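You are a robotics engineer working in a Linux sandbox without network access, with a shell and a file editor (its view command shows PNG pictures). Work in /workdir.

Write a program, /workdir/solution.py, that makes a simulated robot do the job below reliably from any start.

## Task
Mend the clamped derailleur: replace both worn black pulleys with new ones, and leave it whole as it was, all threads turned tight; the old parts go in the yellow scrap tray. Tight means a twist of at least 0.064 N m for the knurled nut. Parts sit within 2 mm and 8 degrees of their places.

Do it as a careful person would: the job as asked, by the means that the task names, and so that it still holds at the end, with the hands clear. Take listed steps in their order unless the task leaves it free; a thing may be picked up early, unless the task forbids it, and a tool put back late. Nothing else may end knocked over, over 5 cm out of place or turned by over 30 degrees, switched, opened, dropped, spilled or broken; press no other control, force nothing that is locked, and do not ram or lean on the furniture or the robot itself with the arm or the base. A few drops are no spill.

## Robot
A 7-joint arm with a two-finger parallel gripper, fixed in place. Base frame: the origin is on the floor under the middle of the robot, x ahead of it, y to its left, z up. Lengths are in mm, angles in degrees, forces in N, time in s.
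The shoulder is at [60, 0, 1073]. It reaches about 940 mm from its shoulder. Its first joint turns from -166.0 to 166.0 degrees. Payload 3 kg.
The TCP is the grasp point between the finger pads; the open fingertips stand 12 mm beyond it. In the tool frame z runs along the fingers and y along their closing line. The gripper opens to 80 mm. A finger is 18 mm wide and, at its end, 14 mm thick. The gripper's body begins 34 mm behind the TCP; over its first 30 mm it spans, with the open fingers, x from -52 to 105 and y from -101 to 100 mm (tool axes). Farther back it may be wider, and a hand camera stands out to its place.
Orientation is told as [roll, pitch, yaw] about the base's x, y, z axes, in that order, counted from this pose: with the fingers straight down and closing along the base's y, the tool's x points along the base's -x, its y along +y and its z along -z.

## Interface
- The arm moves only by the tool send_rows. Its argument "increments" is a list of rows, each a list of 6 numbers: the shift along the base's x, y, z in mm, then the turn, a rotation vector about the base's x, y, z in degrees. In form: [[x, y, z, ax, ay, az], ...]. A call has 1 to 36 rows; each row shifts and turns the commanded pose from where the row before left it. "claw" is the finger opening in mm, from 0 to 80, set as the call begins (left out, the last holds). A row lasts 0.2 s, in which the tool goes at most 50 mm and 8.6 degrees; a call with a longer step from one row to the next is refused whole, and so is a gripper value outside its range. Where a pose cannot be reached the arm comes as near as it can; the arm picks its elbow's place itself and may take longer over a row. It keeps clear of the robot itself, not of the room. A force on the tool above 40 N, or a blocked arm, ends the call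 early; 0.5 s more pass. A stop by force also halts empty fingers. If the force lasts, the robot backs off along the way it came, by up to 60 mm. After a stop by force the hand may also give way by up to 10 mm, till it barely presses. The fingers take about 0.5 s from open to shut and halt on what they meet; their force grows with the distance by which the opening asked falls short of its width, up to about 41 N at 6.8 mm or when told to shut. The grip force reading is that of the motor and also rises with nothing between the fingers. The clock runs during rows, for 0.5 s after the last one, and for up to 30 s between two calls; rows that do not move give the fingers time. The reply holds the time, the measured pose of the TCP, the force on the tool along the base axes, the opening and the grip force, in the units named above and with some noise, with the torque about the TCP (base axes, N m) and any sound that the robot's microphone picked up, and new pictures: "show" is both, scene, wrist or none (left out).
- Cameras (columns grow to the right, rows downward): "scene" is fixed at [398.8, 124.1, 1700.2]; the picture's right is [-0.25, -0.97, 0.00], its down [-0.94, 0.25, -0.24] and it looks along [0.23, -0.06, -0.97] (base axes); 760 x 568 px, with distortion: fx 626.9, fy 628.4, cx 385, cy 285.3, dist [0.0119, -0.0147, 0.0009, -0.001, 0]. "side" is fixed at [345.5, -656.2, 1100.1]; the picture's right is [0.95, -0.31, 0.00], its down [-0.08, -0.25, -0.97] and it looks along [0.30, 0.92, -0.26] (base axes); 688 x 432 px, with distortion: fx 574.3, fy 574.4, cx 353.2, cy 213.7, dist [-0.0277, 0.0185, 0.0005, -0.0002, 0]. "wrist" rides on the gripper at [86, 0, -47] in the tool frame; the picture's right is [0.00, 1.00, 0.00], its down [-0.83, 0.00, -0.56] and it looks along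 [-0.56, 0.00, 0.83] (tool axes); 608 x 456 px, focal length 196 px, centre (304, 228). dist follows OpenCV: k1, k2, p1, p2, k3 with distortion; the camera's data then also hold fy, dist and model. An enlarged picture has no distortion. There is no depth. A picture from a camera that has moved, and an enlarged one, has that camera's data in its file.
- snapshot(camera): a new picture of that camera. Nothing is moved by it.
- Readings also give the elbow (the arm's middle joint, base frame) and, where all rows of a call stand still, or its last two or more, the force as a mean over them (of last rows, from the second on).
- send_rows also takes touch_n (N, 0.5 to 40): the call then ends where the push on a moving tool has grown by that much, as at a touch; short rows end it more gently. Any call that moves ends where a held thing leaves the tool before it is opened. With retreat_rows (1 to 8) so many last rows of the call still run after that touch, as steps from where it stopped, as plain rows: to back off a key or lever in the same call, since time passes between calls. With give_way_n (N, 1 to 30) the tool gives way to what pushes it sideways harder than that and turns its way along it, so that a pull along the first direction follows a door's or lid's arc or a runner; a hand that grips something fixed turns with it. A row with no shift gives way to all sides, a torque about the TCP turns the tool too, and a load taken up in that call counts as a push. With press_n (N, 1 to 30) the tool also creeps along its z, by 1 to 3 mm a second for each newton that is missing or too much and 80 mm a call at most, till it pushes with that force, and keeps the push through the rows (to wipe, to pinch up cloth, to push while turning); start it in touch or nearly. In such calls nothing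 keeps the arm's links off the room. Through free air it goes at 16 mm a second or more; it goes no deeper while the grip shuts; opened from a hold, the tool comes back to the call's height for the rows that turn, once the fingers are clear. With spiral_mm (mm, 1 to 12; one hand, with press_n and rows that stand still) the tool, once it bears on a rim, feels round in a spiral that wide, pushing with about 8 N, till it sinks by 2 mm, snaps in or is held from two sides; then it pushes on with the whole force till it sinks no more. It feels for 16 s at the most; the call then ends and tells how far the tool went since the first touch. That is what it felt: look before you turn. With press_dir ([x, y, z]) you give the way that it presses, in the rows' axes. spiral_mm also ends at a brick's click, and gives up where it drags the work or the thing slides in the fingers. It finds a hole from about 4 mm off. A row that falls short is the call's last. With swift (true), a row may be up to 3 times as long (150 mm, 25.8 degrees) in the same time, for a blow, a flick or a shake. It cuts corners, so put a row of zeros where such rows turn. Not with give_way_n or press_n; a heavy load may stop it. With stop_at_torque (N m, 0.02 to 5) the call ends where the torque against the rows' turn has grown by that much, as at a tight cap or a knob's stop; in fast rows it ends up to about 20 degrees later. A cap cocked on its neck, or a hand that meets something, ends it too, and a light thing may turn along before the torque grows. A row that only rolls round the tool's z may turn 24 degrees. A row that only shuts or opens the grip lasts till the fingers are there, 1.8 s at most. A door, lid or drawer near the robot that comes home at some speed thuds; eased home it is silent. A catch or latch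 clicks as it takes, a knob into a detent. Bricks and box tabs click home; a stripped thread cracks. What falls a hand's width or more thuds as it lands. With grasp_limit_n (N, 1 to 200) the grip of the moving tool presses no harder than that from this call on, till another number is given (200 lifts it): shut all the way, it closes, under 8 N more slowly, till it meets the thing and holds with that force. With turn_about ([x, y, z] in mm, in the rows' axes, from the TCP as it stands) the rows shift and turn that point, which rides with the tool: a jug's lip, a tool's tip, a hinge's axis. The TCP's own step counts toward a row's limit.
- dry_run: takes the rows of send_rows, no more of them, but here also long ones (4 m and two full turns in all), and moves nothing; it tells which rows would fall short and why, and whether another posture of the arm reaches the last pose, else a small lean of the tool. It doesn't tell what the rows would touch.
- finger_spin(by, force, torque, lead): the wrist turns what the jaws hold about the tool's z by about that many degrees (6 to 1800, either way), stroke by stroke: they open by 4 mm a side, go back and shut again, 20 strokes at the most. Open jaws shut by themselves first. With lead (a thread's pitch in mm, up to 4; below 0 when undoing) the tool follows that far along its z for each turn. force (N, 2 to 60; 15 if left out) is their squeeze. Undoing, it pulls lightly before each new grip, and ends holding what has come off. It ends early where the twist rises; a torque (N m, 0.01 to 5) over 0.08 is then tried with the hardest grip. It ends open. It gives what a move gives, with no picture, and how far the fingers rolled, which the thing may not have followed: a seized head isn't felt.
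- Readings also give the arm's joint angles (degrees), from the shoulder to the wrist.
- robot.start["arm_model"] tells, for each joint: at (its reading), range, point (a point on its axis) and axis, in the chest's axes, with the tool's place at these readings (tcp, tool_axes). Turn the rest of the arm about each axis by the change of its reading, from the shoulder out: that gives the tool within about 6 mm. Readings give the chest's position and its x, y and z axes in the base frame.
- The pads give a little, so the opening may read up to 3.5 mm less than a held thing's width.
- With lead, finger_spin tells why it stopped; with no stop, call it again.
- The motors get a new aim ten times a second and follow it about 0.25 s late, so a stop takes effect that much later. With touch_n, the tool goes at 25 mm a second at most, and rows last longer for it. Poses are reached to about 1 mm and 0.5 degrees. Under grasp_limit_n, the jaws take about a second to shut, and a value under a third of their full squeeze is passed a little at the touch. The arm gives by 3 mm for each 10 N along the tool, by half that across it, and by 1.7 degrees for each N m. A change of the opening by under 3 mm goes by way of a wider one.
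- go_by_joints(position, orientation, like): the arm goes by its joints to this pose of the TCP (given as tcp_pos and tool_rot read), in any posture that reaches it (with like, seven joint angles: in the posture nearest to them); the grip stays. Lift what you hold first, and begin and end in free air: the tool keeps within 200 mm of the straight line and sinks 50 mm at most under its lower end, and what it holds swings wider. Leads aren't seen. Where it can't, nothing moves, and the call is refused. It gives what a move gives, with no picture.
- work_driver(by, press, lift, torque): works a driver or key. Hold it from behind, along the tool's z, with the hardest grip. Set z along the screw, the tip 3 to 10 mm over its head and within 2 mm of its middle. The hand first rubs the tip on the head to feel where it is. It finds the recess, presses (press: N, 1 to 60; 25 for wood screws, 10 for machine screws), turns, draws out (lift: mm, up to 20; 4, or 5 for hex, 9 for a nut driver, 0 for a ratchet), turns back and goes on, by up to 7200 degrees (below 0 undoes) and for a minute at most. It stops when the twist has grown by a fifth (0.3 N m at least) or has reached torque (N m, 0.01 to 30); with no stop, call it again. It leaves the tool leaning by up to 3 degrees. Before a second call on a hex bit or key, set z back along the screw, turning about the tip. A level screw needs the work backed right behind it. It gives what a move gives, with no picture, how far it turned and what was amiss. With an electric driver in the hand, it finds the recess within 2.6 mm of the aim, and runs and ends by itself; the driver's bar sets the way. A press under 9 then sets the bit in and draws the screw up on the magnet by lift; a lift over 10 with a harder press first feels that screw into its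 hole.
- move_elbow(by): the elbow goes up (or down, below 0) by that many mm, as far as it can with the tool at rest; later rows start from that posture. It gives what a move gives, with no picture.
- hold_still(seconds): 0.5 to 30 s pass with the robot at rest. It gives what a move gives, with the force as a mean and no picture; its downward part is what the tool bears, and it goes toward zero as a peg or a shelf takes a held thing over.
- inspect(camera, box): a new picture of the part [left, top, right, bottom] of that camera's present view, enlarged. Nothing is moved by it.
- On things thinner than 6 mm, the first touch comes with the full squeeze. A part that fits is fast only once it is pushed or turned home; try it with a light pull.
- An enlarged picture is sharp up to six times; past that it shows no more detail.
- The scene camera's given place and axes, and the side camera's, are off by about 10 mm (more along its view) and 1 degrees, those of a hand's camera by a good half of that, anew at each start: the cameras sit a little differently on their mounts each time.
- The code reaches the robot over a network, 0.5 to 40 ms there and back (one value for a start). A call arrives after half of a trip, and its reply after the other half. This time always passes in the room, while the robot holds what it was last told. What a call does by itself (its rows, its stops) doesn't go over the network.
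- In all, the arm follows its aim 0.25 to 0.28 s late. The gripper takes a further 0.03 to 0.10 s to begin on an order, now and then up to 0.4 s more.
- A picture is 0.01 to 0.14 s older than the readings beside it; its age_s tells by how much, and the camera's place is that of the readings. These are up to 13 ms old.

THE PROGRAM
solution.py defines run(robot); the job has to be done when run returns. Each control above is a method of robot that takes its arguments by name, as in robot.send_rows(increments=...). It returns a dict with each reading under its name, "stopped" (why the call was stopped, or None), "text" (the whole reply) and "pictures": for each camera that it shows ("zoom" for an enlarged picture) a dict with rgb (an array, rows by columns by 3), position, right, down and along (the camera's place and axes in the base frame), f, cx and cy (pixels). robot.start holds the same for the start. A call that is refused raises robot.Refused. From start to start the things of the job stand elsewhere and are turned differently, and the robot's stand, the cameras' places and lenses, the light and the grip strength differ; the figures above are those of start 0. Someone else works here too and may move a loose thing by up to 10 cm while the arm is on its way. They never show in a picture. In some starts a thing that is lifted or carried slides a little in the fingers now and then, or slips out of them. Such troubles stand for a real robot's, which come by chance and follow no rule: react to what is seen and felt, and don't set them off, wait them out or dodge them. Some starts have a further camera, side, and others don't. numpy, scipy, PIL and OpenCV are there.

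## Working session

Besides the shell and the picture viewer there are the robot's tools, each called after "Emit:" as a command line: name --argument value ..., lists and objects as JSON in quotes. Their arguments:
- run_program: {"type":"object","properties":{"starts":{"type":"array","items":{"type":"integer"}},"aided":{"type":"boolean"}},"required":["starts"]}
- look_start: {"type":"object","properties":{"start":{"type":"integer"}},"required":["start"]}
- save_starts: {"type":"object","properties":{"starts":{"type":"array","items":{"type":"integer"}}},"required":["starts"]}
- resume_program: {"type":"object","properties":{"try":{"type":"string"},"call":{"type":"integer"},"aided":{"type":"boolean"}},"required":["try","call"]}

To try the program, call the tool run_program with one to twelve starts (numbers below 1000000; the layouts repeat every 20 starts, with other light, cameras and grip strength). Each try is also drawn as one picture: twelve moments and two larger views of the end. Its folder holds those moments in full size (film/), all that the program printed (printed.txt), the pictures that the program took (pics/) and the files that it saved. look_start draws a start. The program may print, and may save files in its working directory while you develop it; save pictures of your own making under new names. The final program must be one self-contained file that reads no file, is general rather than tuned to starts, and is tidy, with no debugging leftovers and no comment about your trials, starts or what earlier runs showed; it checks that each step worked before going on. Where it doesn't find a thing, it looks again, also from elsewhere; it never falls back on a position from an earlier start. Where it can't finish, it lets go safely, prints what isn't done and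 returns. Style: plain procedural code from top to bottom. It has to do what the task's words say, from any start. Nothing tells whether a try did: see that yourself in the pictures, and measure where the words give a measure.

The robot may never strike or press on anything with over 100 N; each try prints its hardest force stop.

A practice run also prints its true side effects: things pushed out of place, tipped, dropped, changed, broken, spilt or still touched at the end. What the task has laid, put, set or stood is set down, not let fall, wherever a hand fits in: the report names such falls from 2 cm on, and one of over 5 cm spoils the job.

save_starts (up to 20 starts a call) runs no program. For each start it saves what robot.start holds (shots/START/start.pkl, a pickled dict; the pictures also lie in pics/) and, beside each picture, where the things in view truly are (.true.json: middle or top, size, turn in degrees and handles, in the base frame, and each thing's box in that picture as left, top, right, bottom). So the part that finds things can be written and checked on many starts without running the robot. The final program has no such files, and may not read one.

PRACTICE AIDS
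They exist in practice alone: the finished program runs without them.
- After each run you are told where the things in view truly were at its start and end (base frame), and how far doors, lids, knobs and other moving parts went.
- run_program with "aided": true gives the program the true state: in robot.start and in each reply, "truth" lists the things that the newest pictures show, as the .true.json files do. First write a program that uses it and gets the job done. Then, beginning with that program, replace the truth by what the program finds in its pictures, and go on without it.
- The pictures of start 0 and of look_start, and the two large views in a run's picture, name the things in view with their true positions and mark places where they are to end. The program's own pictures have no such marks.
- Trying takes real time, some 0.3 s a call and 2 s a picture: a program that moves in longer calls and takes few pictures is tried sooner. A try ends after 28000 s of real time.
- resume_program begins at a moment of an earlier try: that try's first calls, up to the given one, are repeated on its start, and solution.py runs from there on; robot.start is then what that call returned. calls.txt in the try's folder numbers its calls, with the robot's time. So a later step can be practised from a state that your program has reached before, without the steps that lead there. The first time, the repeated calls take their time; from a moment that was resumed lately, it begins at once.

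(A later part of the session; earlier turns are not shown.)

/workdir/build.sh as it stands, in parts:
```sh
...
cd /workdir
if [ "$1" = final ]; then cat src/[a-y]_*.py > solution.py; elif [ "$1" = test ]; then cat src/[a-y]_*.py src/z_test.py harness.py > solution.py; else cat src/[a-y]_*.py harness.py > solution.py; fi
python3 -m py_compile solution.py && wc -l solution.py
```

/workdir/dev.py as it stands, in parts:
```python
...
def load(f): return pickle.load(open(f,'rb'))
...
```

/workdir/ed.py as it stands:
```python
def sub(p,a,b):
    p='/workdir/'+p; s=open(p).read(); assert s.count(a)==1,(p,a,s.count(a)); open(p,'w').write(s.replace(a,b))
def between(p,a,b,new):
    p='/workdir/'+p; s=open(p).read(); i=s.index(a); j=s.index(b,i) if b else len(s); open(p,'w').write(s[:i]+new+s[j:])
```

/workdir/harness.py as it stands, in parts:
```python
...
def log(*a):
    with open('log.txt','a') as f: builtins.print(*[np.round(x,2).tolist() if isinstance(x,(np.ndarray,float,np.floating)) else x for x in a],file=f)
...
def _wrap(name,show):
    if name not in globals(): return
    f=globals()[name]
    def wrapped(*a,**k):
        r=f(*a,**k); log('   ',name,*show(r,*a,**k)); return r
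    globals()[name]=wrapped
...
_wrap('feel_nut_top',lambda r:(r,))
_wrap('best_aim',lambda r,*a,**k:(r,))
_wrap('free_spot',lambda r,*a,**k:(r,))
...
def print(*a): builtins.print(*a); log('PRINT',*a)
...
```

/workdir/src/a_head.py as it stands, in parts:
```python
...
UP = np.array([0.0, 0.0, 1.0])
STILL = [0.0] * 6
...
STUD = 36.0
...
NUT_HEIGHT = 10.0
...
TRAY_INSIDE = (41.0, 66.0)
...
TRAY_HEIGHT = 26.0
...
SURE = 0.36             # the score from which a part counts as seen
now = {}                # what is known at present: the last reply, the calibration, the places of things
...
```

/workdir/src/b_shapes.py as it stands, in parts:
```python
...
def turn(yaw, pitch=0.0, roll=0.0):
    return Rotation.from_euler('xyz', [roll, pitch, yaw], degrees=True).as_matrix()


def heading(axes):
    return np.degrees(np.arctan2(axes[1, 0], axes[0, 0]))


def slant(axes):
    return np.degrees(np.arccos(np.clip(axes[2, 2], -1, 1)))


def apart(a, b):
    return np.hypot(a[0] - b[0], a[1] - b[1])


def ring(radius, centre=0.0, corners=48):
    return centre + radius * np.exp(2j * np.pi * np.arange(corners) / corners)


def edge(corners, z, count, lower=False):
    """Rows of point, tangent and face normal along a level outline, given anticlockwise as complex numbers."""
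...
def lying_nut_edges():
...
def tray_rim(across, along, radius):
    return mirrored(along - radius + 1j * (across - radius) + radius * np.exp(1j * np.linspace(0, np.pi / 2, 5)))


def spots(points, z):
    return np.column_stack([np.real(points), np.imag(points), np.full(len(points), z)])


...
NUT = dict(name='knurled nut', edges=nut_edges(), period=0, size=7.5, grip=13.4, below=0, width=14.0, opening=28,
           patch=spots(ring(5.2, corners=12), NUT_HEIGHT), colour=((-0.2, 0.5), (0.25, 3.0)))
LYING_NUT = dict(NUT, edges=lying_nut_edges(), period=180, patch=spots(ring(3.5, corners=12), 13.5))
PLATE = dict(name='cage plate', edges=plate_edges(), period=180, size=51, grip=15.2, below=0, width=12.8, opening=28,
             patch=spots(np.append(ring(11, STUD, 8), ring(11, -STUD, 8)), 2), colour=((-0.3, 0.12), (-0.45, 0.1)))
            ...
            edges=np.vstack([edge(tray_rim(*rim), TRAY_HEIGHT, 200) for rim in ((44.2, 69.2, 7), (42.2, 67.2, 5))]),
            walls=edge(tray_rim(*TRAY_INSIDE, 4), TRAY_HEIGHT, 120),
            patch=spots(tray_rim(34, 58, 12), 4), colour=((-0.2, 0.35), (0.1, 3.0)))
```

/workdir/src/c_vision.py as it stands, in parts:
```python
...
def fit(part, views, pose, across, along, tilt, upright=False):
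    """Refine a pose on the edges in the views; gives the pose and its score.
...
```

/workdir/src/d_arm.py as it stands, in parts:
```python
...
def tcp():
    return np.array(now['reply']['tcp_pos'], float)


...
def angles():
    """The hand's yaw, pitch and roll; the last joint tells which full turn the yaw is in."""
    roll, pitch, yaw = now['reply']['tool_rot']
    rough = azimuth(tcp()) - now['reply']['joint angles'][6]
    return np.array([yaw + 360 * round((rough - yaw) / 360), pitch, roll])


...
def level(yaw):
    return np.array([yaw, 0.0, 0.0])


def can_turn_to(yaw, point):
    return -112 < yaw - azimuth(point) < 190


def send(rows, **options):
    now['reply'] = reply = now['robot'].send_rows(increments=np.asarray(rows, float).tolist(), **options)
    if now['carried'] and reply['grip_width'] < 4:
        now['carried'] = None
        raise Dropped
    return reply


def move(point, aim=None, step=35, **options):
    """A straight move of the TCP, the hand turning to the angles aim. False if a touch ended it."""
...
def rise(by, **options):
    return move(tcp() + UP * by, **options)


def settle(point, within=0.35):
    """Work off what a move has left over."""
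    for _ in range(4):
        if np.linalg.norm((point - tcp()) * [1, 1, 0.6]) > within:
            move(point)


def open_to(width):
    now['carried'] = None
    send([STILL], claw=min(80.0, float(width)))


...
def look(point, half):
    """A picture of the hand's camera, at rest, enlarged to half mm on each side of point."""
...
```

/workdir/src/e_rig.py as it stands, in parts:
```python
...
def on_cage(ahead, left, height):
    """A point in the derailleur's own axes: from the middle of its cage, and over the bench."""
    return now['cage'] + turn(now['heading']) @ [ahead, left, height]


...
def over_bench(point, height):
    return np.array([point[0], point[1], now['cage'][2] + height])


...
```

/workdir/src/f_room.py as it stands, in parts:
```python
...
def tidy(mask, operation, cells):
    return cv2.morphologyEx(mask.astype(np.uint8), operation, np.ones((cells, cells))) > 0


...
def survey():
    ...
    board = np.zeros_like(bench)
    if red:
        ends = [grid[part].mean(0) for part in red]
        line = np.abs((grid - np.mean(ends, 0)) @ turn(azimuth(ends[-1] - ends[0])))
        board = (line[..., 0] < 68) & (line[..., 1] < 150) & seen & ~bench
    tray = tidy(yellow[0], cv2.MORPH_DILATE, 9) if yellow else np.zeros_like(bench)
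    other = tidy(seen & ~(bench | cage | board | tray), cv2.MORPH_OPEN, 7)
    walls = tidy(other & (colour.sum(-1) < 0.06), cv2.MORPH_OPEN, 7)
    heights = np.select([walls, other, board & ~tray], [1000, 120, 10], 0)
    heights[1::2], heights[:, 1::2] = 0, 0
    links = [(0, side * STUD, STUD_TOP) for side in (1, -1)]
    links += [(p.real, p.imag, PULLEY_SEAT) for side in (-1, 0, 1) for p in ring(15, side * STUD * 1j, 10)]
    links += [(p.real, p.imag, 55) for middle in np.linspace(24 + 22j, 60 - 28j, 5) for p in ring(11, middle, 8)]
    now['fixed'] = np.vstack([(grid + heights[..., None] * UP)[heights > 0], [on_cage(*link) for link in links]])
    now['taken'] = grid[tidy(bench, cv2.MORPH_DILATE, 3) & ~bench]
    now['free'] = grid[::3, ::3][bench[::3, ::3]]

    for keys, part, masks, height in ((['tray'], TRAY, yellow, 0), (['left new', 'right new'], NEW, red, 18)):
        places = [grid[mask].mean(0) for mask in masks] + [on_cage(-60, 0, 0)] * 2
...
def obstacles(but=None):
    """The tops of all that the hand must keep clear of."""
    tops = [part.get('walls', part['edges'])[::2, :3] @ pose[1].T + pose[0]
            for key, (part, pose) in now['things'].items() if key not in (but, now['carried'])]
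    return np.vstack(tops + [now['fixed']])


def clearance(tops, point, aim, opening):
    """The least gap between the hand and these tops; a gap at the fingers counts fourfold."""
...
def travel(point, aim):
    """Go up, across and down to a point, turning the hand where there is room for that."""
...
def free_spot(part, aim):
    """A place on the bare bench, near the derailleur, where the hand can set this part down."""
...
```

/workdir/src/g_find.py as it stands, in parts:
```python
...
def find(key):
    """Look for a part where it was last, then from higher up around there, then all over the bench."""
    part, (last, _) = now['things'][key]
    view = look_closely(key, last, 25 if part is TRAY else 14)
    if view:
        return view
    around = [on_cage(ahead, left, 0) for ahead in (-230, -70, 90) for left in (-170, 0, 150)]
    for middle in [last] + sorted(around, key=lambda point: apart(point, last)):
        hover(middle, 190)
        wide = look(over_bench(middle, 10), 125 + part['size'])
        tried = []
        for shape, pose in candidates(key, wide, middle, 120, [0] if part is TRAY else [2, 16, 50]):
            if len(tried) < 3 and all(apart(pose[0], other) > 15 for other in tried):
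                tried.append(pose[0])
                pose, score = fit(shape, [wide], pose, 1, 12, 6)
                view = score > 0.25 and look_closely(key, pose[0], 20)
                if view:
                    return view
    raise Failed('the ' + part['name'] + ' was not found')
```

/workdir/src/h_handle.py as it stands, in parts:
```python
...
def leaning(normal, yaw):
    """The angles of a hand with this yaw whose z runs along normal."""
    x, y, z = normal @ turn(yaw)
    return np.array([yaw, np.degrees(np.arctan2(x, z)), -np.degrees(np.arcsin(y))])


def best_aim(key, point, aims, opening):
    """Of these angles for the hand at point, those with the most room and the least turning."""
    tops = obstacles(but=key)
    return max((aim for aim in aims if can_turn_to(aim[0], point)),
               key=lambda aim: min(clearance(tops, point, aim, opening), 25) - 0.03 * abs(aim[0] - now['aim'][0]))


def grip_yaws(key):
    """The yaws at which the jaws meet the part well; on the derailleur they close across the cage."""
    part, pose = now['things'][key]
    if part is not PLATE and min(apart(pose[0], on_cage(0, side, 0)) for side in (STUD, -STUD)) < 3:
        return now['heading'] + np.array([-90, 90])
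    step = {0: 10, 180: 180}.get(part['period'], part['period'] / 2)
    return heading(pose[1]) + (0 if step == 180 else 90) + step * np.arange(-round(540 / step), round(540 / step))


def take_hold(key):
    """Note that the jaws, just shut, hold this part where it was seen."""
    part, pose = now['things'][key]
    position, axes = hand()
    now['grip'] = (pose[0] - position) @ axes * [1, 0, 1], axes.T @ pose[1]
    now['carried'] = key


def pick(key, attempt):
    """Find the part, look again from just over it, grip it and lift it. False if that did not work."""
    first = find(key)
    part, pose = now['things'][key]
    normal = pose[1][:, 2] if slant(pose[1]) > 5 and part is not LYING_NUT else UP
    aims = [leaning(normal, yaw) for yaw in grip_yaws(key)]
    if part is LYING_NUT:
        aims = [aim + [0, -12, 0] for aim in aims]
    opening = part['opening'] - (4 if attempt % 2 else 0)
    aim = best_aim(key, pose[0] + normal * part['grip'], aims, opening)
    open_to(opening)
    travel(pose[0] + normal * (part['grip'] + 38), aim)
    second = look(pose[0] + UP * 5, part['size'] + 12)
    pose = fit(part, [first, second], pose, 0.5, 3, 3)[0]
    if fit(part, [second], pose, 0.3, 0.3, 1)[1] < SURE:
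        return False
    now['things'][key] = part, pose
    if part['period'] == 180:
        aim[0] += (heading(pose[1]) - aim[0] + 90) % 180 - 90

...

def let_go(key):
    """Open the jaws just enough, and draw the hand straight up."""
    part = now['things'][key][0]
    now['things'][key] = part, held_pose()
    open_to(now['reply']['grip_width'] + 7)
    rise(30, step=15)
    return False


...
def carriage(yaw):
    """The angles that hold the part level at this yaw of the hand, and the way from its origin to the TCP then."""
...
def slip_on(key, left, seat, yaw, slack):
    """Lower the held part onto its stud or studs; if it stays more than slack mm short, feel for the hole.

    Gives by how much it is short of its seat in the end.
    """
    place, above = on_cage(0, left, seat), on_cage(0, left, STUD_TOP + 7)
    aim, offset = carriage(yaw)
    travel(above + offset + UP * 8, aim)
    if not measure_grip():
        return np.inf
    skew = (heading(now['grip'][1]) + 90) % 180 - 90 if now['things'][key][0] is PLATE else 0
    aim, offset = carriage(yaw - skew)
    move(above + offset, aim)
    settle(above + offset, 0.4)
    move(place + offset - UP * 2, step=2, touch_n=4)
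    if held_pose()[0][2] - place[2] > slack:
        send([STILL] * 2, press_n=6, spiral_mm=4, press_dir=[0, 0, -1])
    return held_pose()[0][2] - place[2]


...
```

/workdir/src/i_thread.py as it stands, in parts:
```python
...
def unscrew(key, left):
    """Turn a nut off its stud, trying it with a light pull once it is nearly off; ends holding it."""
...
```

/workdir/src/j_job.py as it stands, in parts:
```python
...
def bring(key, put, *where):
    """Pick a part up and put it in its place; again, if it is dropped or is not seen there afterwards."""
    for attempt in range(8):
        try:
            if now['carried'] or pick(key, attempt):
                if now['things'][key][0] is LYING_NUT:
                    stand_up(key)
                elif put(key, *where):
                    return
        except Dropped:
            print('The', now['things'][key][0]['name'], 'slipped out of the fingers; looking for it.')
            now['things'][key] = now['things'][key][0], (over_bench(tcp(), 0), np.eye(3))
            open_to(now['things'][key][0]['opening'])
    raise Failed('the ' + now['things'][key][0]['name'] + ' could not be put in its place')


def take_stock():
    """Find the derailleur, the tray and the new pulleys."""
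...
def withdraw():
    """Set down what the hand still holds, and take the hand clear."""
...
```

View /workdir/pics/s27.png

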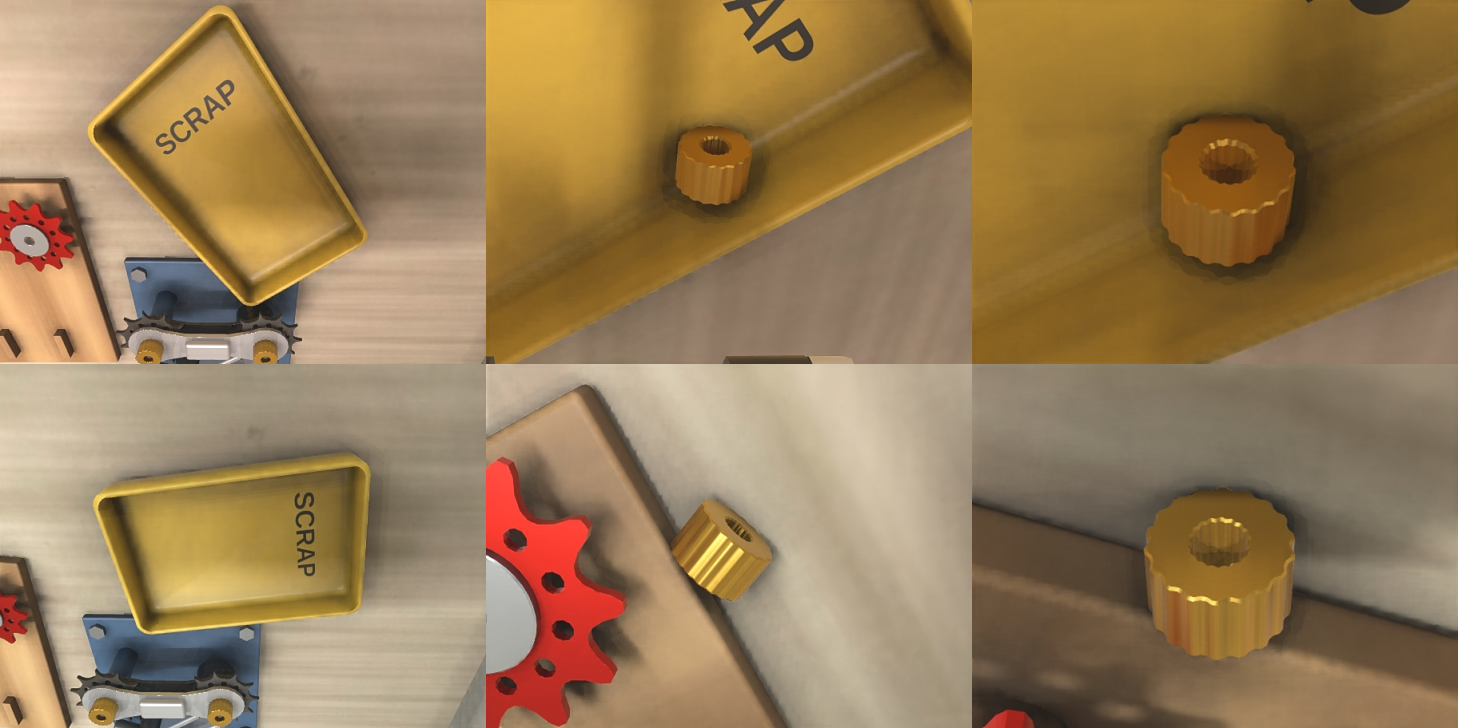

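```bash
cd /workdir && git add -A src harness.py build.sh ed.py ev.py dev.py >/dev/null 2>&1; git -c user.name=me -c user.email=me@x commit -qm "before pick rework"; cat > e1.py <<'E'
from ed import *
sub('src/d_arm.py','''    """Work off what a move has left over."""
    for _ in range(4):
        if np.linalg.norm((point - tcp()) * [1, 1, 0.6]) > within:
            move(point)
''','''    """Work off what a move has left over, unless the hand meets something."""
    for _ in range(4):
        rest = point - tcp()
        if np.linalg.norm(rest * [1, 1, 0.7]) <= within or not move(tcp() + 0.8 * rest, touch_n=5):
            return
''')
sub('src/b_shapes.py',"LYING_NUT = dict(NUT, edges=lying_nut_edges(), period=180, patch=spots(ring(3.5, corners=12), 13.5))",
"LYING_NUT = dict(NUT, edges=lying_nut_edges(), period=180, grip=14.9, patch=spots(ring(3.5, corners=12), 13.5))")
sub('src/b_shapes.py',"grip=15.2","grip=15.4")
sub('src/b_shapes.py',"walls=edge(tray_rim(*TRAY_INSIDE, 4), TRAY_HEIGHT, 120),","walls=np.vstack([edge(tray_rim(*rim), TRAY_HEIGHT, 160) for rim in ((*TRAY_INSIDE, 4), (45, 70, 7))]),")
sub('src/f_room.py',"""    heights = np.select([walls, other, board & ~tray], [1000, 120, 10], 0)
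    heights[1::2], heights[:, 1::2] = 0, 0
""","""    base = (np.abs(ahead - 35) < 60) & (np.abs(left) < 60)
    heights = np.select([walls, other, base, board & ~tray], [1000, 120, 7, 12], 0)
    inner = tidy(heights, cv2.MORPH_ERODE, 3) if False else None
""")
E
sed -i '/^sub(.src\/f_room.py/,$d' e1.py; cat >> e1.py <<'E'
sub('src/f_room.py',"""    heights = np.select([walls, other, board & ~tray], [1000, 120, 10], 0)
    heights[1::2], heights[:, 1::2] = 0, 0
""","""    base = (np.abs(ahead - 35) < 60) & (np.abs(left) < 60)
    heights = np.select([walls, other, base, board & ~tray], [1000, 120, 7, 12], 0)
    heights[1::2][heights[1::2] > 20] = heights[:, 1::2][heights[:, 1::2] > 20] = 0
""")
E
python3 - <<'E'
import re
s=open('/workdir/e1.py').read()
s=s.replace('''    heights[1::2][heights[1::2] > 20] = heights[:, 1::2][heights[:, 1::2] > 20] = 0
''','''    heights[1::2], heights[:, 1::2] = 0, 0
''')
open('/workdir/e1.py','w').write(s)
E
cat >> e1.py <<'E'
between('src/h_handle.py','def best_aim','def take_hold','''def grip_yaws(key):
    """The yaws at which the jaws meet the part well; on the derailleur they close across the cage."""
    part, pose = now['things'][key]
    if part is PLATE:
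        return heading(pose[1]) + np.arange(-540, 540, 180)
    if part is LYING_NUT:
        return heading(pose[1]) + np.arange(-540, 540, 90)
    if min(apart(pose[0], on_cage(0, side, 0)) for side in (STUD, -STUD)) < 3:
        return now['heading'] + np.array([-90, 90])
    return heading(pose[1]) + 90 + np.arange(-540, 540, part['period'] / 2 or 10)


def skew(a, b, period=180):
    return (a - b + period / 2) % period - period / 2


def choose_grip(key, normal, tried):
    """The hand's angles, its shift along the jaws and their opening: with room around, and unlike those tried."""
    part, pose = now['things'][key]
    tops, choices = obstacles(but=key), []
    tops = tops[np.abs(tops[:, :2] - pose[0][:2]).max(1) < 170]
    for yaw in [yaw for yaw in grip_yaws(key) if can_turn_to(yaw, pose[0])]:
        aim = leaning(normal, yaw)
        cost = 0.03 * abs(yaw - now['aim'][0])
        if part is LYING_NUT and abs(skew(yaw, heading(pose[1]))) < 45:
            aim[1], cost = -12, cost - 15
        alike = [grip[1:] for grip in tried if abs(skew(yaw, grip[0][0], 360)) < 25 or abs(skew(yaw, grip[0][0])) < 5]
        for shift in (0, -3, 3, -6, 6) if part['size'] < 10 else (0,):
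            for opening in (part['opening'], part['width'] + 6):
                point = pose[0] + normal * part['grip'] + turn(*aim)[:, 0] * shift
                room = min(clearance(tops, point, aim, opening), 25) - 2 * abs(shift) + 0.3 * opening
                choices.append((room - cost - 6 * len(alike) - 20 * alike.count((shift, opening)), aim, shift, opening))
    return max(choices, key=lambda choice: choice[0])[1:]


''')
between('src/h_handle.py','def pick(','def let_go','''def pick(key, tried):
    """Find the part, look again from just over it, grip it and lift it. False if that did not work."""
    first = find(key)
    part, pose = now['things'][key]
    normal = pose[1][:, 2] if slant(pose[1]) > 5 and part is not LYING_NUT else UP
    aim, shift, opening = choose_grip(key, normal, tried)
    offset = normal * part['grip'] + turn(*aim)[:, 0] * shift
    open_to(opening)
    travel(pose[0] + offset + normal * 38, aim)
    second = look(pose[0] + UP * 5, part['size'] + 12)
    pose = fit(part, [first, second], pose, 0.5, 3, 3)[0]
    if fit(part, [second], pose, 0.3, 0.3, 1)[1] < SURE:
        return False
    now['things'][key] = part, pose
    if part['period'] == 180:
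        aim[0] += skew(heading(pose[1]), aim[0], 90)
    tried.append((aim, shift, opening))

    point = pose[0] + offset
    below = part['below'] if pose[0][2] > now['cage'][2] + 14 else 0
    if move(point + normal * 32, aim, step=5, touch_n=5):
        settle(point + normal * 32, 0.6)
        if move(point - normal * below, step=4.5, touch_n=5):
            settle(point - normal * below)
        else:
            rise(0.4)
    if (tcp() - point) @ normal < min(2.5 + len(tried) / 2, 5):
        width = send([STILL], claw=0)['grip_width']
        if abs(width - part['width']) < 2 or part is LYING_NUT and abs(width - NUT_HEIGHT) < 2:
            take_hold(key)
            tried.clear()
            return move(tcp() + normal * 24, step=4, touch_n=12) or let_go(key)
        open_to(opening)
    move(point + normal * 38)
    return False


''')
sub('src/h_handle.py',"""    skew = (heading(now['grip'][1]) + 90) % 180 - 90 if now['things'][key][0] is PLATE else 0
    aim, offset = carriage(yaw - skew)
""","""    aim, offset = carriage(yaw - (skew(heading(now['grip'][1]), 0) if now['things'][key][0] is PLATE else 0))
""")
sub('src/j_job.py',"""    for attempt in range(8):
        try:
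            if now['carried'] or pick(key, attempt):""","""    tried = []
    for _ in range(14):
        try:
            if now['carried'] or pick(key, tried):""")
sub('harness.py',"_wrap('best_aim',lambda r,*a,**k:(r,))","_wrap('choose_grip',lambda r,*a,**k:r)")
E
python3 e1.py
cat > src/z_test.py <<'E'
def run(robot):
    now.clear()
    now.update(robot=robot, reply=robot.start, mount=np.zeros(6), things={}, carried=None)
    now['aim'] = angles()
    take_stock()
    key = 'left nut'
    unscrew(key, STUD)
    bring(key, park)
    for trial in range(4):
        log('PRINT trial', trial)
        try:
            find(key)
            p = now['things'][key][1][0]
            yaw = now['heading'] + (90, 0, 40, 130)[trial]
            open_to(28)
            travel(p + UP * 50, [yaw, -30, 0])
            move(p + UP * 16.5, step=4, touch_n=4)
            send([STILL], claw=0)
            rise(30)
            place = free_spot(dict(NUT, size=25), level(yaw)) if trial < 2 else p
            if trial >= 2:
                tray = now['things']['tray'][1]
                place = tray[0] + tray[1] @ [10, 0, 0] if trial == 2 else on_cage(-45, 0, 0)
            travel(place + UP * 70, level(yaw))
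            move(place + UP * 70, [yaw, 42, 0])
            move(place + UP * 10, step=4, touch_n=3)
            open_to(28); send([STILL] * 8)
            move(place + UP * 70)
            move(place + UP * 90, level(yaw))
            now['things'][key] = NUT, (over_bench(tcp(), 0), np.eye(3))
            bring(key, park)
        except Dropped:
            open_to(28)
        except Failed as e:
            log('PRINT', e)
    withdraw()
E
./build.sh test
```

```text
1210 solution.pybash: git: command not found
```

Emit:
run_program --starts '[3,15]' --aided true

```text
start 3: the program ran to its end; ended at 411 s after 309 calls; force stops 2, the hardest at 48 N; side effects: none; picture: runs/017_start3/film.png
truly, at the start (base frame, mm): cage plate middle [668.0, 195.0, 795.0], turned -90.0 degrees; new red pulley middle [554.0, 92.0, 762.0], turned -95.0 degrees; new red pulley middle [548.0, 16.0, 762.0], turned -95.0 degrees; knurled nut middle [668.0, 231.0, 798.0], turned -90.0 degrees; knurled nut middle [668.0, 159.0, 798.0], turned -90.0 degrees; worn black pulley middle [668.0, 231.0, 787.0], turned -90.0 degrees; worn black pulley middle [668.0, 159.0, 787.0], turned -90.0 degrees; yellow scrap tray top [708.0, 350.0, 744.0], turned -90.0 degrees; yellow scrap tray middle [708.0, 350.0, 753.0], turned -90.0 degrees; peg board middle [601.0, 50.0, 751.0], turned -95.0 degrees
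truly, at the end (base frame, mm): cage plate middle [668.0, 195.0, 795.0], turned -90.0 degrees; new red pulley middle [554.0, 92.0, 762.0], turned -95.0 degrees; new red pulley middle [548.0, 16.0, 762.0], turned -95.0 degrees; knurled nut middle [517.0, 191.0, 745.0], turned 30.0 degrees; knurled nut middle [668.0, 159.0, 798.0], turned -90.0 degrees; worn black pulley middle [668.0, 231.0, 787.0], turned -73.0 degrees; worn black pulley middle [668.0, 159.0, 787.0], turned -90.0 degrees; yellow scrap tray top [708.0, 350.0, 744.0], turned -90.0 degrees; peg board middle [601.0, 50.0, 751.0], turned -95.0 degrees; yellow scrap tray middle [708.0, 350.0, 753.0], turned -90.0 degrees; shiny fourteen-tooth sprocket middle [608.0, -90.0, 777.0], turned -90.0 degrees; shiny eighteen-tooth sprocket middle [656.0, -90.0, 785.0], turned -90.0 degrees; shiny twenty-five-tooth sprocket middle [705.0, -90.0, 799.0], turned -90.0 degrees; slotted block middle [703.0, -90.0, 751.0], turned -90.0 degrees; shiny twenty-two-tooth sprocket middle [752.0, -90.0, 793.0], turned -90.0 degrees; shiny thirty-two-tooth sprocket middle [801.0, -90.0, 813.0], turned -90.0 degrees

start 15: the program ran to its end; ended at 520 s after 386 calls; force stops 1, the hardest at 40 N; side effects: none; picture: runs/017_start15/film.png
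truly, at the start (base frame, mm): cage plate middle [540.0, -334.0, 795.0], turned -135.0 degrees; new red pulley middle [349.0, -290.0, 762.0], turned -100.0 degrees; new red pulley middle [336.0, -365.0, 762.0], turned -100.0 degrees; knurled nut middle [565.0, -309.0, 798.0], turned -135.0 degrees; knurled nut middle [514.0, -360.0, 798.0], turned -135.0 degrees; worn black pulley middle [565.0, -309.0, 787.0], turned -135.0 degrees; worn black pulley middle [514.0, -360.0, 787.0], turned -135.0 degrees; yellow scrap tray top [677.0, -253.0, 744.0], turned -135.0 degrees; shiny fourteen-tooth sprocket middle [295.0, -493.0, 777.0], turned -135.0 degrees; sprocket spacer middle [209.0, -579.0, 767.0], turned -135.0 degrees; shiny eighteen-tooth sprocket middle [330.0, -528.0, 785.0], turned -135.0 degrees; sprocket spacer middle [254.0, -624.0, 767.0], turned -135.0 degrees; lockring middle [144.0, -639.0, 747.0], turned -135.0 degrees; shiny twenty-five-tooth sprocket middle [364.0, -562.0, 799.0], turned -135.0 degrees; peg board middle [276.0, -647.0, 754.0], turned -135.0 degrees; slotted block middle [363.0, -561.0, 751.0], turned -135.0 degrees
truly, at the end (base frame, mm): cage plate middle [539.0, -334.0, 795.0], turned -135.0 degrees; new red pulley middle [347.0, -290.0, 762.0], turned -100.0 degrees; new red pulley middle [335.0, -365.0, 762.0], turned -100.0 degrees; knurled nut middle [544.0, -300.0, 751.0], turned 100.0 degrees; knurled nut middle [514.0, -360.0, 798.0], turned -135.0 degrees; worn black pulley middle [565.0, -309.0, 787.0], turned -135.0 degrees; worn black pulley middle [514.0, -360.0, 787.0], turned -135.0 degrees; yellow scrap tray top [677.0, -253.0, 744.0], turned -135.0 degrees; peg board middle [390.0, -336.0, 751.0], turned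 -100.0 degrees; shiny fourteen-tooth sprocket middle [295.0, -493.0, 777.0], turned -135.0 degrees; shiny eighteen-tooth sprocket middle [330.0, -528.0, 785.0], turned -135.0 degrees; shiny twenty-five-tooth sprocket middle [364.0, -562.0, 799.0], turned -135.0 degrees; sprocket spacer middle [209.0, -579.0, 767.0], turned -135.0 degrees; slotted block middle [363.0, -561.0, 751.0], turned -135.0 degrees; shiny twenty-two-tooth sprocket middle [398.0, -596.0, 793.0], turned -135.0 degrees; sprocket spacer middle [254.0, -624.0, 767.0], turned -135.0 degrees
```

```bash
cd /workdir && mkdir -p bak && cp -r src bak/src_$(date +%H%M); python3 ev.py 017; grep -E "choose_grip|PRINT|fit kn.* 2 |stand_up" runs/017_start3/log.txt | cut -c1-190
```

```text
017_start15 cpu 110.3
   #111 PRINT trial 0
   #119 move (436.2,-227.8,770.9) y45.1 F[0, 0, 0] w28.1 stopped in row 7: touch
   #125 move (473.1,-194.6,809.7) y44.1 F[0, 0, 0] w0.1 the wrist leant on something, up to 15 N stopped in row 6: the arm was
   #126 move (473.2,-194.5,806.9) y44.2 F[0, 0, 0] w0.1 the wrist leant on something, up to 13 N stopped in row 3: the arm was
   #129 move (470.1,-196.9,811.4) y43.9 F[0, 0, 0] w28.1 the wrist leant on something, up to 20 N
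   #130 move (470.6,-193.4,810.0) y44.7 F[0, 0, 1] w28.1 the wrist leant on something, up to 24 N stopped in row 2: the arm was
   #167 PRINT trial 1
   #175 move (437.1,-228.1,787.9) y-45.1 F[0, 0, 1] w27.8 out of reach, approached as far as the arm can: row 2 (row 2: joint 6 
   #182 move (488.7,-245.6,781.9) y-44.9 F[-1, 0, 2] w0.0 stopped in row 9: touch
   #224 PRINT trial 2
   #232 move (435.2,-230.2,755.4) y-5.7 F[-1, 0, 0] w27.8 stopped in row 9: the force on the tool passed its limit at 40 N (the 
   #236 travel/move (661.6,-247.4,831.6) y-5.2 F[-1, 1, -1] w13.7 the forearm leant on something, up to 105 N stopped in row 7: the arm 
   #236 PRINT the way of the hand was blocked
   #236 PRINT trial 3
   #301 move (508.3,-301.6,761.0) y85.1 F[0, 0, 1] w0.2 stopped in row 15: touch
   #383 PRINT the knurled nut was not found
017_start3 cpu 53.45
   #112 PRINT trial 0
   #126 move (518.9,246.3,810.8) y89.6 F[1, 0, 0] w13.6 the wrist leant on something, up to 39 N stopped in row 6: the arm was
   #127 move (518.7,246.7,802.3) y89.6 F[0, 0, 0] w13.6 the wrist leant on something, up to 20 N stopped in row 4: the arm was
   #128 open_to (519.7,246.6,802.1) y89.6 F[0, 0, 0] w28.5 the wrist leant on something, up to 9 N
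   #130 move (516.3,241.7,807.8) y90.0 F[1, 0, 0] w28.5 the wrist leant on something, up to 22 N
   #131 move (517.0,242.9,808.4) y89.8 F[0, 1, 0] w28.5 the wrist leant on something, up to 34 N stopped in row 2: the arm was
   #132 travel/rise/move (517.0,243.6,832.0) y90.5 F[0, 0, 0] w28.5 the wrist leant on something, up to 10 N
   #165 PRINT trial 1
   #180 move (569.9,191.3,776.3) y0.0 F[0, 0, 0] w13.8 stopped in row 10: touch
   #215 PRINT trial 2
   #227 travel/move (693.8,345.6,831.5) y39.7 F[-1, 0, 1] w13.4 the forearm leant on something, up to 48 N stopped in row 7: the force
   #227 PRINT the way of the hand was blocked
   #227 PRINT trial 3
   #262 move (621.5,195.8,760.0) y130.1 F[0, 1, 1] w0.2 stopped in row 15: touch
   #263 open_to (612.6,188.7,761.0) y131.1 F[-16, -5, 6] w24.0 stopped in row 1: the force on the tool passed its limit at 48 N (the 
PRINT trial 0
    choose_grip [77.12, 0.0, -0.0] 0 28
    fit knurled nut 2 [518.62, 256.77, 740.0] yaw -3.1 slant 0.67 score 0.58 TRUE [519.0, 257.0, 745.0] yaw 122.0 tilt 180
PRINT trial 1
    choose_grip [-13.0, 0.0, -0.0] 0 28
    fit knurled nut 2 [577.32, 191.49, 740.39] yaw -4.39 slant 0.95 score 0.59 TRUE [578.0, 191.0, 745.0] yaw 44.0 tilt 0
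PRINT trial 2
PRINT the way of the hand was blocked
PRINT trial 3
    choose_grip [91.85, 0.0, -0.0] 0 28
    fit knurled nut 2 [629.81, 288.38, 740.14] yaw 2.11 slant 0.21 score 0.54 TRUE [630.0, 289.0, 745.0] yaw 32.0 tilt 180
```

```bash
cd /workdir && grep -E "^#(22[5-9]|23[0-9]) " runs/017_start15/log.txt | cut -c1-260; grep -E "^#(12[0-9]|22[2-9]) " runs/017_start3/log.txt | cut -c1-260
```

```text
#225 find/look_closely/look PIC
#226 hover/travel/move 301.5 435.1 -229.6 831.8 r 0.4 -0.1 44.8 F 0.6 0.2 0.4 Mz 0.0 w 20.4 g 0.1 j2 10 | -1.0 -0.73 0.33
#227 find/look_closely/look 302.2 435.2 -229.6 831.6 r 0.3 -0.1 44.8 F 0.14 0.0 -0.4 Mz 0.01 w 20.4 g 0.0 j2 10 | 0.0 0.0 0.0
#228 find/look_closely/look PIC
#229 open_to 303.9 435.3 -229.6 831.7 r 0.3 -0.1 44.8 F 0.17 0.04 -0.08 Mz 0.01 w 27.6 g 0.0 j2 10 | 0.0 0.0 0.0
#230 travel/move 306.7 435.0 -227.7 832.2 r -0.1 -30.0 -5.1 F -0.7 1.3 0.0 Mz -0.03 w 27.6 g 0.2 j2 13 | -0.36 0.7 0.43
#231 travel/move 307.6 435.2 -228.8 790.4 r -0.1 -30.0 -5.0 F -0.2 -0.3 0.4 Mz 0.03 w 27.6 g 0.1 j2 21 | -0.06 -1.2 -42.28
#232 move 310.2 435.2 -230.2 755.4 r 0.4 -30.0 -5.7 F -0.7 0.0 0.0 Mz 0.0 w 27.8 g 0.1 j2 27 stopped in row 9: the force on the tool passed its limit at 40 N (the readings are from after the stop) | -0.26 -0.1 -33.98
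#233  311.2 435.2 -230.2 755.3 r 0.4 -30.0 -5.7 F 0.2 0.15 -0.16 Mz -0.01 w 13.8 g 43.9 j2 27 | 0.0 0.0 0.0
#234 rise/move 311.9 433.7 -230.1 784.6 r 0.0 -30.0 -5.0 F -0.1 0.7 -0.5 Mz 0.02 w 13.8 g 43.9 j2 22 | 0.0 0.0 30.0
#235 travel/rise/move 313.2 435.9 -229.9 832.6 r 0.0 -30.0 -5.5 F 0.0 0.4 0.5 Mz 0.03 w 13.8 g 44.1 j2 13 | 0.0 0.0 47.53
#236 travel/move 315.8 661.6 -247.4 831.6 r 0.0 -0.6 -5.2 F -0.7 0.9 -1.3 Mz 0.01 w 13.7 g 43.8 j2 37 the forearm leant on something, up to 105 N stopped in row 7: the arm was blocked | 233.83 -15.74 -0.47
#237 hover/travel/move 317.8 434.2 -229.9 833.5 r 0.0 0.0 -5.0 F -0.3 1.0 -0.6 Mz 0.03 w 13.7 g 43.5 j2 11 | -226.66 18.5 0.53
#238 find/look_closely/look 318.6 434.0 -229.9 833.4 r 0.0 0.0 -5.1 F -0.31 -0.13 -0.28 Mz 0.01 w 13.7 g 44.5 j2 11 | 0.0 0.0 0.0
#239 find/look_closely/look PIC
#120 move 179.3 516.4 191.5 759.1 r 0.1 -29.8 89.9 F 1.2 -0.6 0.0 Mz 0.0 w 27.8 g 0.1 j2 43 | -1.19 0.56 -32.78
#121  180.2 516.4 191.5 759.0 r 0.1 -29.8 89.9 F 0.09 0.17 0.14 Mz -0.01 w 13.7 g 47.5 j2 43 | 0.0 0.0 0.0
#122 rise/move 180.9 514.9 192.0 786.8 r -0.1 -30.3 90.3 F 0.0 -0.6 -0.1 Mz 0.03 w 13.7 g 48.4 j2 39 | 0.0 0.0 30.0
#123 travel/rise/move 183.0 517.6 192.0 832.3 r -0.1 -29.7 90.3 F -0.2 0.5 -0.6 Mz 0.0 w 13.7 g 48.3 j2 32 | 0.0 0.0 45.16
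#124 travel/move 184.4 516.2 244.8 832.2 r -0.1 0.1 89.5 F -0.3 -0.4 0.6 Mz 0.05 w 13.7 g 47.5 j2 21 | -0.75 54.16 -0.34
#125 travel/move 185.2 515.3 246.0 811.3 r 0.1 -0.3 90.5 F 0.0 -0.2 -0.2 Mz -0.08 w 13.7 g 47.6 j2 24 | 0.65 1.36 -22.24
#126 move 187.2 518.9 246.3 810.8 r -0.3 40.9 89.6 F 0.7 0.1 0.3 Mz -0.02 w 13.6 g 48.3 j2 34 the wrist leant on something, up to 39 N stopped in row 6: the arm was blocked | 1.55 0.16 -1.34
#127 move 188.4 518.7 246.7 802.3 r -0.3 40.8 89.6 F 0.1 0.4 0.1 Mz -0.04 w 13.6 g 47.9 j2 35 the wrist leant on something, up to 20 N stopped in row 4: the arm was blocked | -2.05 -0.14 -60.84
#128 open_to 189.4 519.7 246.6 802.1 r -0.3 40.8 89.6 F 0.14 -0.03 -0.44 Mz -0.02 w 28.5 g 0.0 j2 35 the wrist leant on something, up to 9 N | 0.0 0.0 0.0
#129  191.5 519.7 246.6 802.1 r -0.3 40.8 89.6 F 0.06 -0.09 -0.08 Mz 0.02 w 28.5 g 0.0 j2 35 the wrist leant on something, up to 6 N | 0.0 0.0 0.0
#222 travel/move 295.7 516.5 191.3 790.0 r -0.2 -29.9 40.1 F 0.0 0.2 0.0 Mz -0.01 w 28.0 g 0.0 j2 26 | 1.86 -1.28 -41.74
#223 move 298.0 518.5 190.9 756.9 r 0.4 -30.2 39.8 F 0.4 0.6 -0.1 Mz -0.01 w 28.0 g 0.0 j2 31 | 0.46 -0.38 -33.34
#224  298.9 518.4 190.6 756.8 r 0.4 -30.2 39.8 F 0.01 0.07 0.05 Mz 0.0 w 13.4 g 48.1 j2 31 | 0.0 0.0 0.0
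#225 rise/move 299.6 518.6 190.1 787.0 r -0.1 -29.9 40.1 F -0.5 0.3 -0.2 Mz -0.04 w 13.4 g 47.8 j2 26 | 0.0 0.0 30.0
#226 travel/rise/move 300.7 517.3 190.9 831.7 r -0.2 -29.8 40.5 F -0.5 -0.3 -0.3 Mz 0.01 w 13.4 g 47.8 j2 19 | 0.0 0.0 44.96
#227 travel/move 303.1 693.8 345.6 831.5 r 0.0 -1.1 39.7 F -1.1 -0.3 0.7 Mz -0.02 w 13.4 g 47.8 j2 52 the forearm leant on something, up to 48 N stopped in row 7: the force on the tool passed its limit at 40 N (the readings are from after the stop) | 181.36 16
#228 hover/travel/move 305.3 516.8 191.5 832.7 r -0.1 0.1 40.0 F 0.7 0.1 0.2 Mz 0.02 w 13.4 g 47.7 j2 21 | -176.84 -154.68 0.46
#229 find/look_closely/look 306.0 516.9 190.7 832.7 r -0.1 0.0 40.0 F 0.11 0.17 0.06 Mz 0.02 w 13.4 g 48.3 j2 21 | 0.0 0.0 0.0
```

View /workdir/runs/017_start15/film.png

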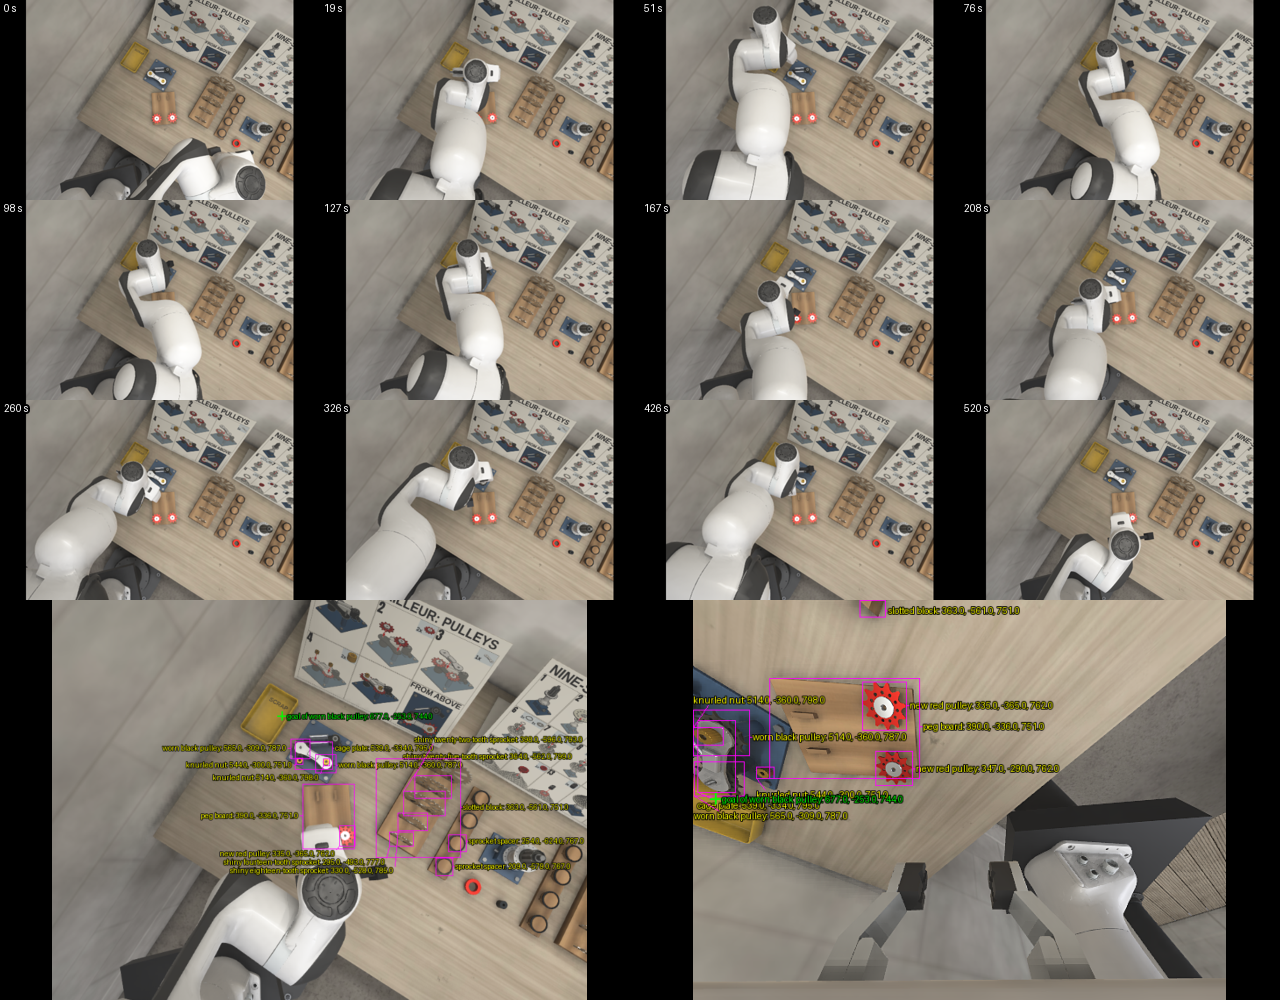

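```bash
cd /workdir && cat > t28.py <<'E'
import pickle,glob,sys,numpy as np
for d in sys.argv[1:]:
    o=[]
    for f in sorted(glob.glob(f'runs/{d}/v*.pkl')):
        r=pickle.load(open(f,'rb'))['r']; e=np.array(r['elbow'])-[60,0,1073]; t=np.array(r['tcp_pos'])-[60,0,1073]
        u=t[:2]/np.linalg.norm(t[:2]); o.append(f"{f[-8:-4].lstrip('0')}:{u[0]*e[1]-u[1]*e[0]:.0f}/{r['joint angles'][2]:.0f}")
    print(d,' '.join(o[::2]))
E
python3 t28.py 015_start5 015_start13 015_start18 017_start15 017_start3; grep -n "elbow" runs/017_start15/calls.txt | head -3; head -c 1500 runs/017_start15/calls.txt
```

```text
015_start5 1:2/0 7:37/-18 13:76/-30 19:8/-3 25:-50/20 31:-11/4 42:1/-0 115:-42/23 184:-52/26 192:-57/22 219:-25/30 226:-58/22 246:-43/15 261:-36/14 280:-58/24 294:-38/14 302:-34/12 326:-58/22 332:-7/3 349:33/-12 363:-7/3 371:-30/13 392:-34/14 421:-37/17 427:-1/1 446:-67/24 516:-5/3 524:-9/4 598:-62/24 605:-11/5 611:-15/5
015_start13 1:1/1 7:27/-13 13:56/-24 19:3/-1 25:-65/24 31:-25/10 42:-8/4 110:-50/26 126:-54/26 143:-58/22 213:-59/22 226:-51/24 242:-52/23 255:-60/22 275:-52/23 291:-49/20 298:-58/21 316:-51/20 332:-56/21 355:-59/21 366:-13/5 374:35/-12 396:-55/21 402:-9/8 420:-44/17 435:-3/2 443:-9/3 524:-73/26 530:-14/6 546:-72/27 616:-10/4 623:-13/5
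015_start18 1:-3/-1 7:-43/23 13:-20/10 19:-81/27 25:-120/47 31:-87/36 42:-64/28 112:-110/43 182:-122/47 190:-101/41 211:-107/52 218:-93/40 233:-131/42 245:-110/42 263:-110/48 276:-92/32 284:-97/33 310:-92/39 316:-73/28 331:-15/6 344:-33/14 352:-72/27 376:-64/28 382:-29/13 401:-76/33 468:-10/5 476:-15/5 556:-64/25 563:-8/5 569:-10/4
017_start15 1:-4/-2 7:-38/20 13:-14/6 19:-74/30 25:-136/49 31:-94/36 42:-85/37 112:-121/59 134:-109/53 141:-93/53 159:-109/44 171:-90/51 193:6/-14 201:15/-6 225:-1/0 239:28/-22 246:16/-26 252:23/-20 258:45/-17 265:-7/-18 271:-76/-36 277:56/-21 284:61/-22 290:56/-22 312:7/-6 318:9/-4 325:11/-4 332:8/-5 338:8/-4 345:5/-2 351:13/-4 358:-6/-4 364:8/-3 370:6/-2 377:13/-4 384:-36/-18
017_start3 1:-2/0 7:22/-8 13:49/-21 19:-14/6 25:-71/27 31:-33/13 42:-17/8 113:-49/24 135:-41/20 154:-42/16 169:-35/20 193:128/-40 216:54/-28 230:73/-36 237:-42/-47 243:33/-43 249:92/-33 269:48/-19 276:43/-16 294:60/-24
1 0.1 s snapshot
2 4.4 s send_rows
3 5.1 s send_rows
4 5.1 s inspect
5 6.1 s send_rows
6 6.8 s send_rows
7 6.8 s inspect
8 8.2 s send_rows
9 8.9 s send_rows
10 8.9 s inspect
11 12.0 s send_rows
12 12.8 s send_rows
13 12.8 s inspect
14 14.3 s send_rows
15 15.0 s send_rows
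16 15.1 s inspect
17 19.1 s send_rows
18 19.9 s send_rows
19 19.9 s inspect
20 22.5 s send_rows
21 23.2 s send_rows
22 23.2 s inspect
23 28.0 s send_rows
24 28.7 s send_rows
25 28.7 s inspect
26 30.9 s send_rows
27 31.6 s send_rows
28 31.6 s inspect
29 33.8 s send_rows
30 34.5 s send_rows
31 34.5 s inspect
32 40.3 s send_rows
33 41.6 s send_rows
34 43.5 s send_rows
35 44.7 s send_rows
36 45.4 s send_rows
37 48.4 s send_rows
38 49.1 s send_rows
39 49.1 s inspect
40 51.3 s send_rows
41 52.0 s send_rows
42 52.0 s inspect
43 54.1 s send_rows
44 56.2 s send_rows
45 57.9 s send_rows
46 58.6 s send_rows
47 59.3 s send_rows
48 60.0 s send_rows
49 60.7 s send_rows
50 63.2 s send_rows
51 66.2 s send_rows
52 67.9 s send_rows
53 70.2 s send_rows
54 72.0 s send_rows
55 74.3 s send_rows
56 76.2 s send_rows
57 78.1 s send_rows
58 79.8 s send_rows
59 81.7 s send_rows
60 83.4 s send_rows
61 85.3 s send_rows
62 87.1 s send_rows
63 89.0 s send_rows
64 90.9 s send_rows
65 93.0 s send_rows
66 94.7 s send_rows
67 96.7 s send_rows
68 98.4 s send_rows
69 100.6 s send_rows
70 102.3 s send_rows
71 104.8 s send_rows
72 106.5 s send_rows
73 108.4 s send_rows
74 110.1 s send_rows
75 112.0 s send_rows
76 113.8 s send_rows
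77 115.7 s send_
```

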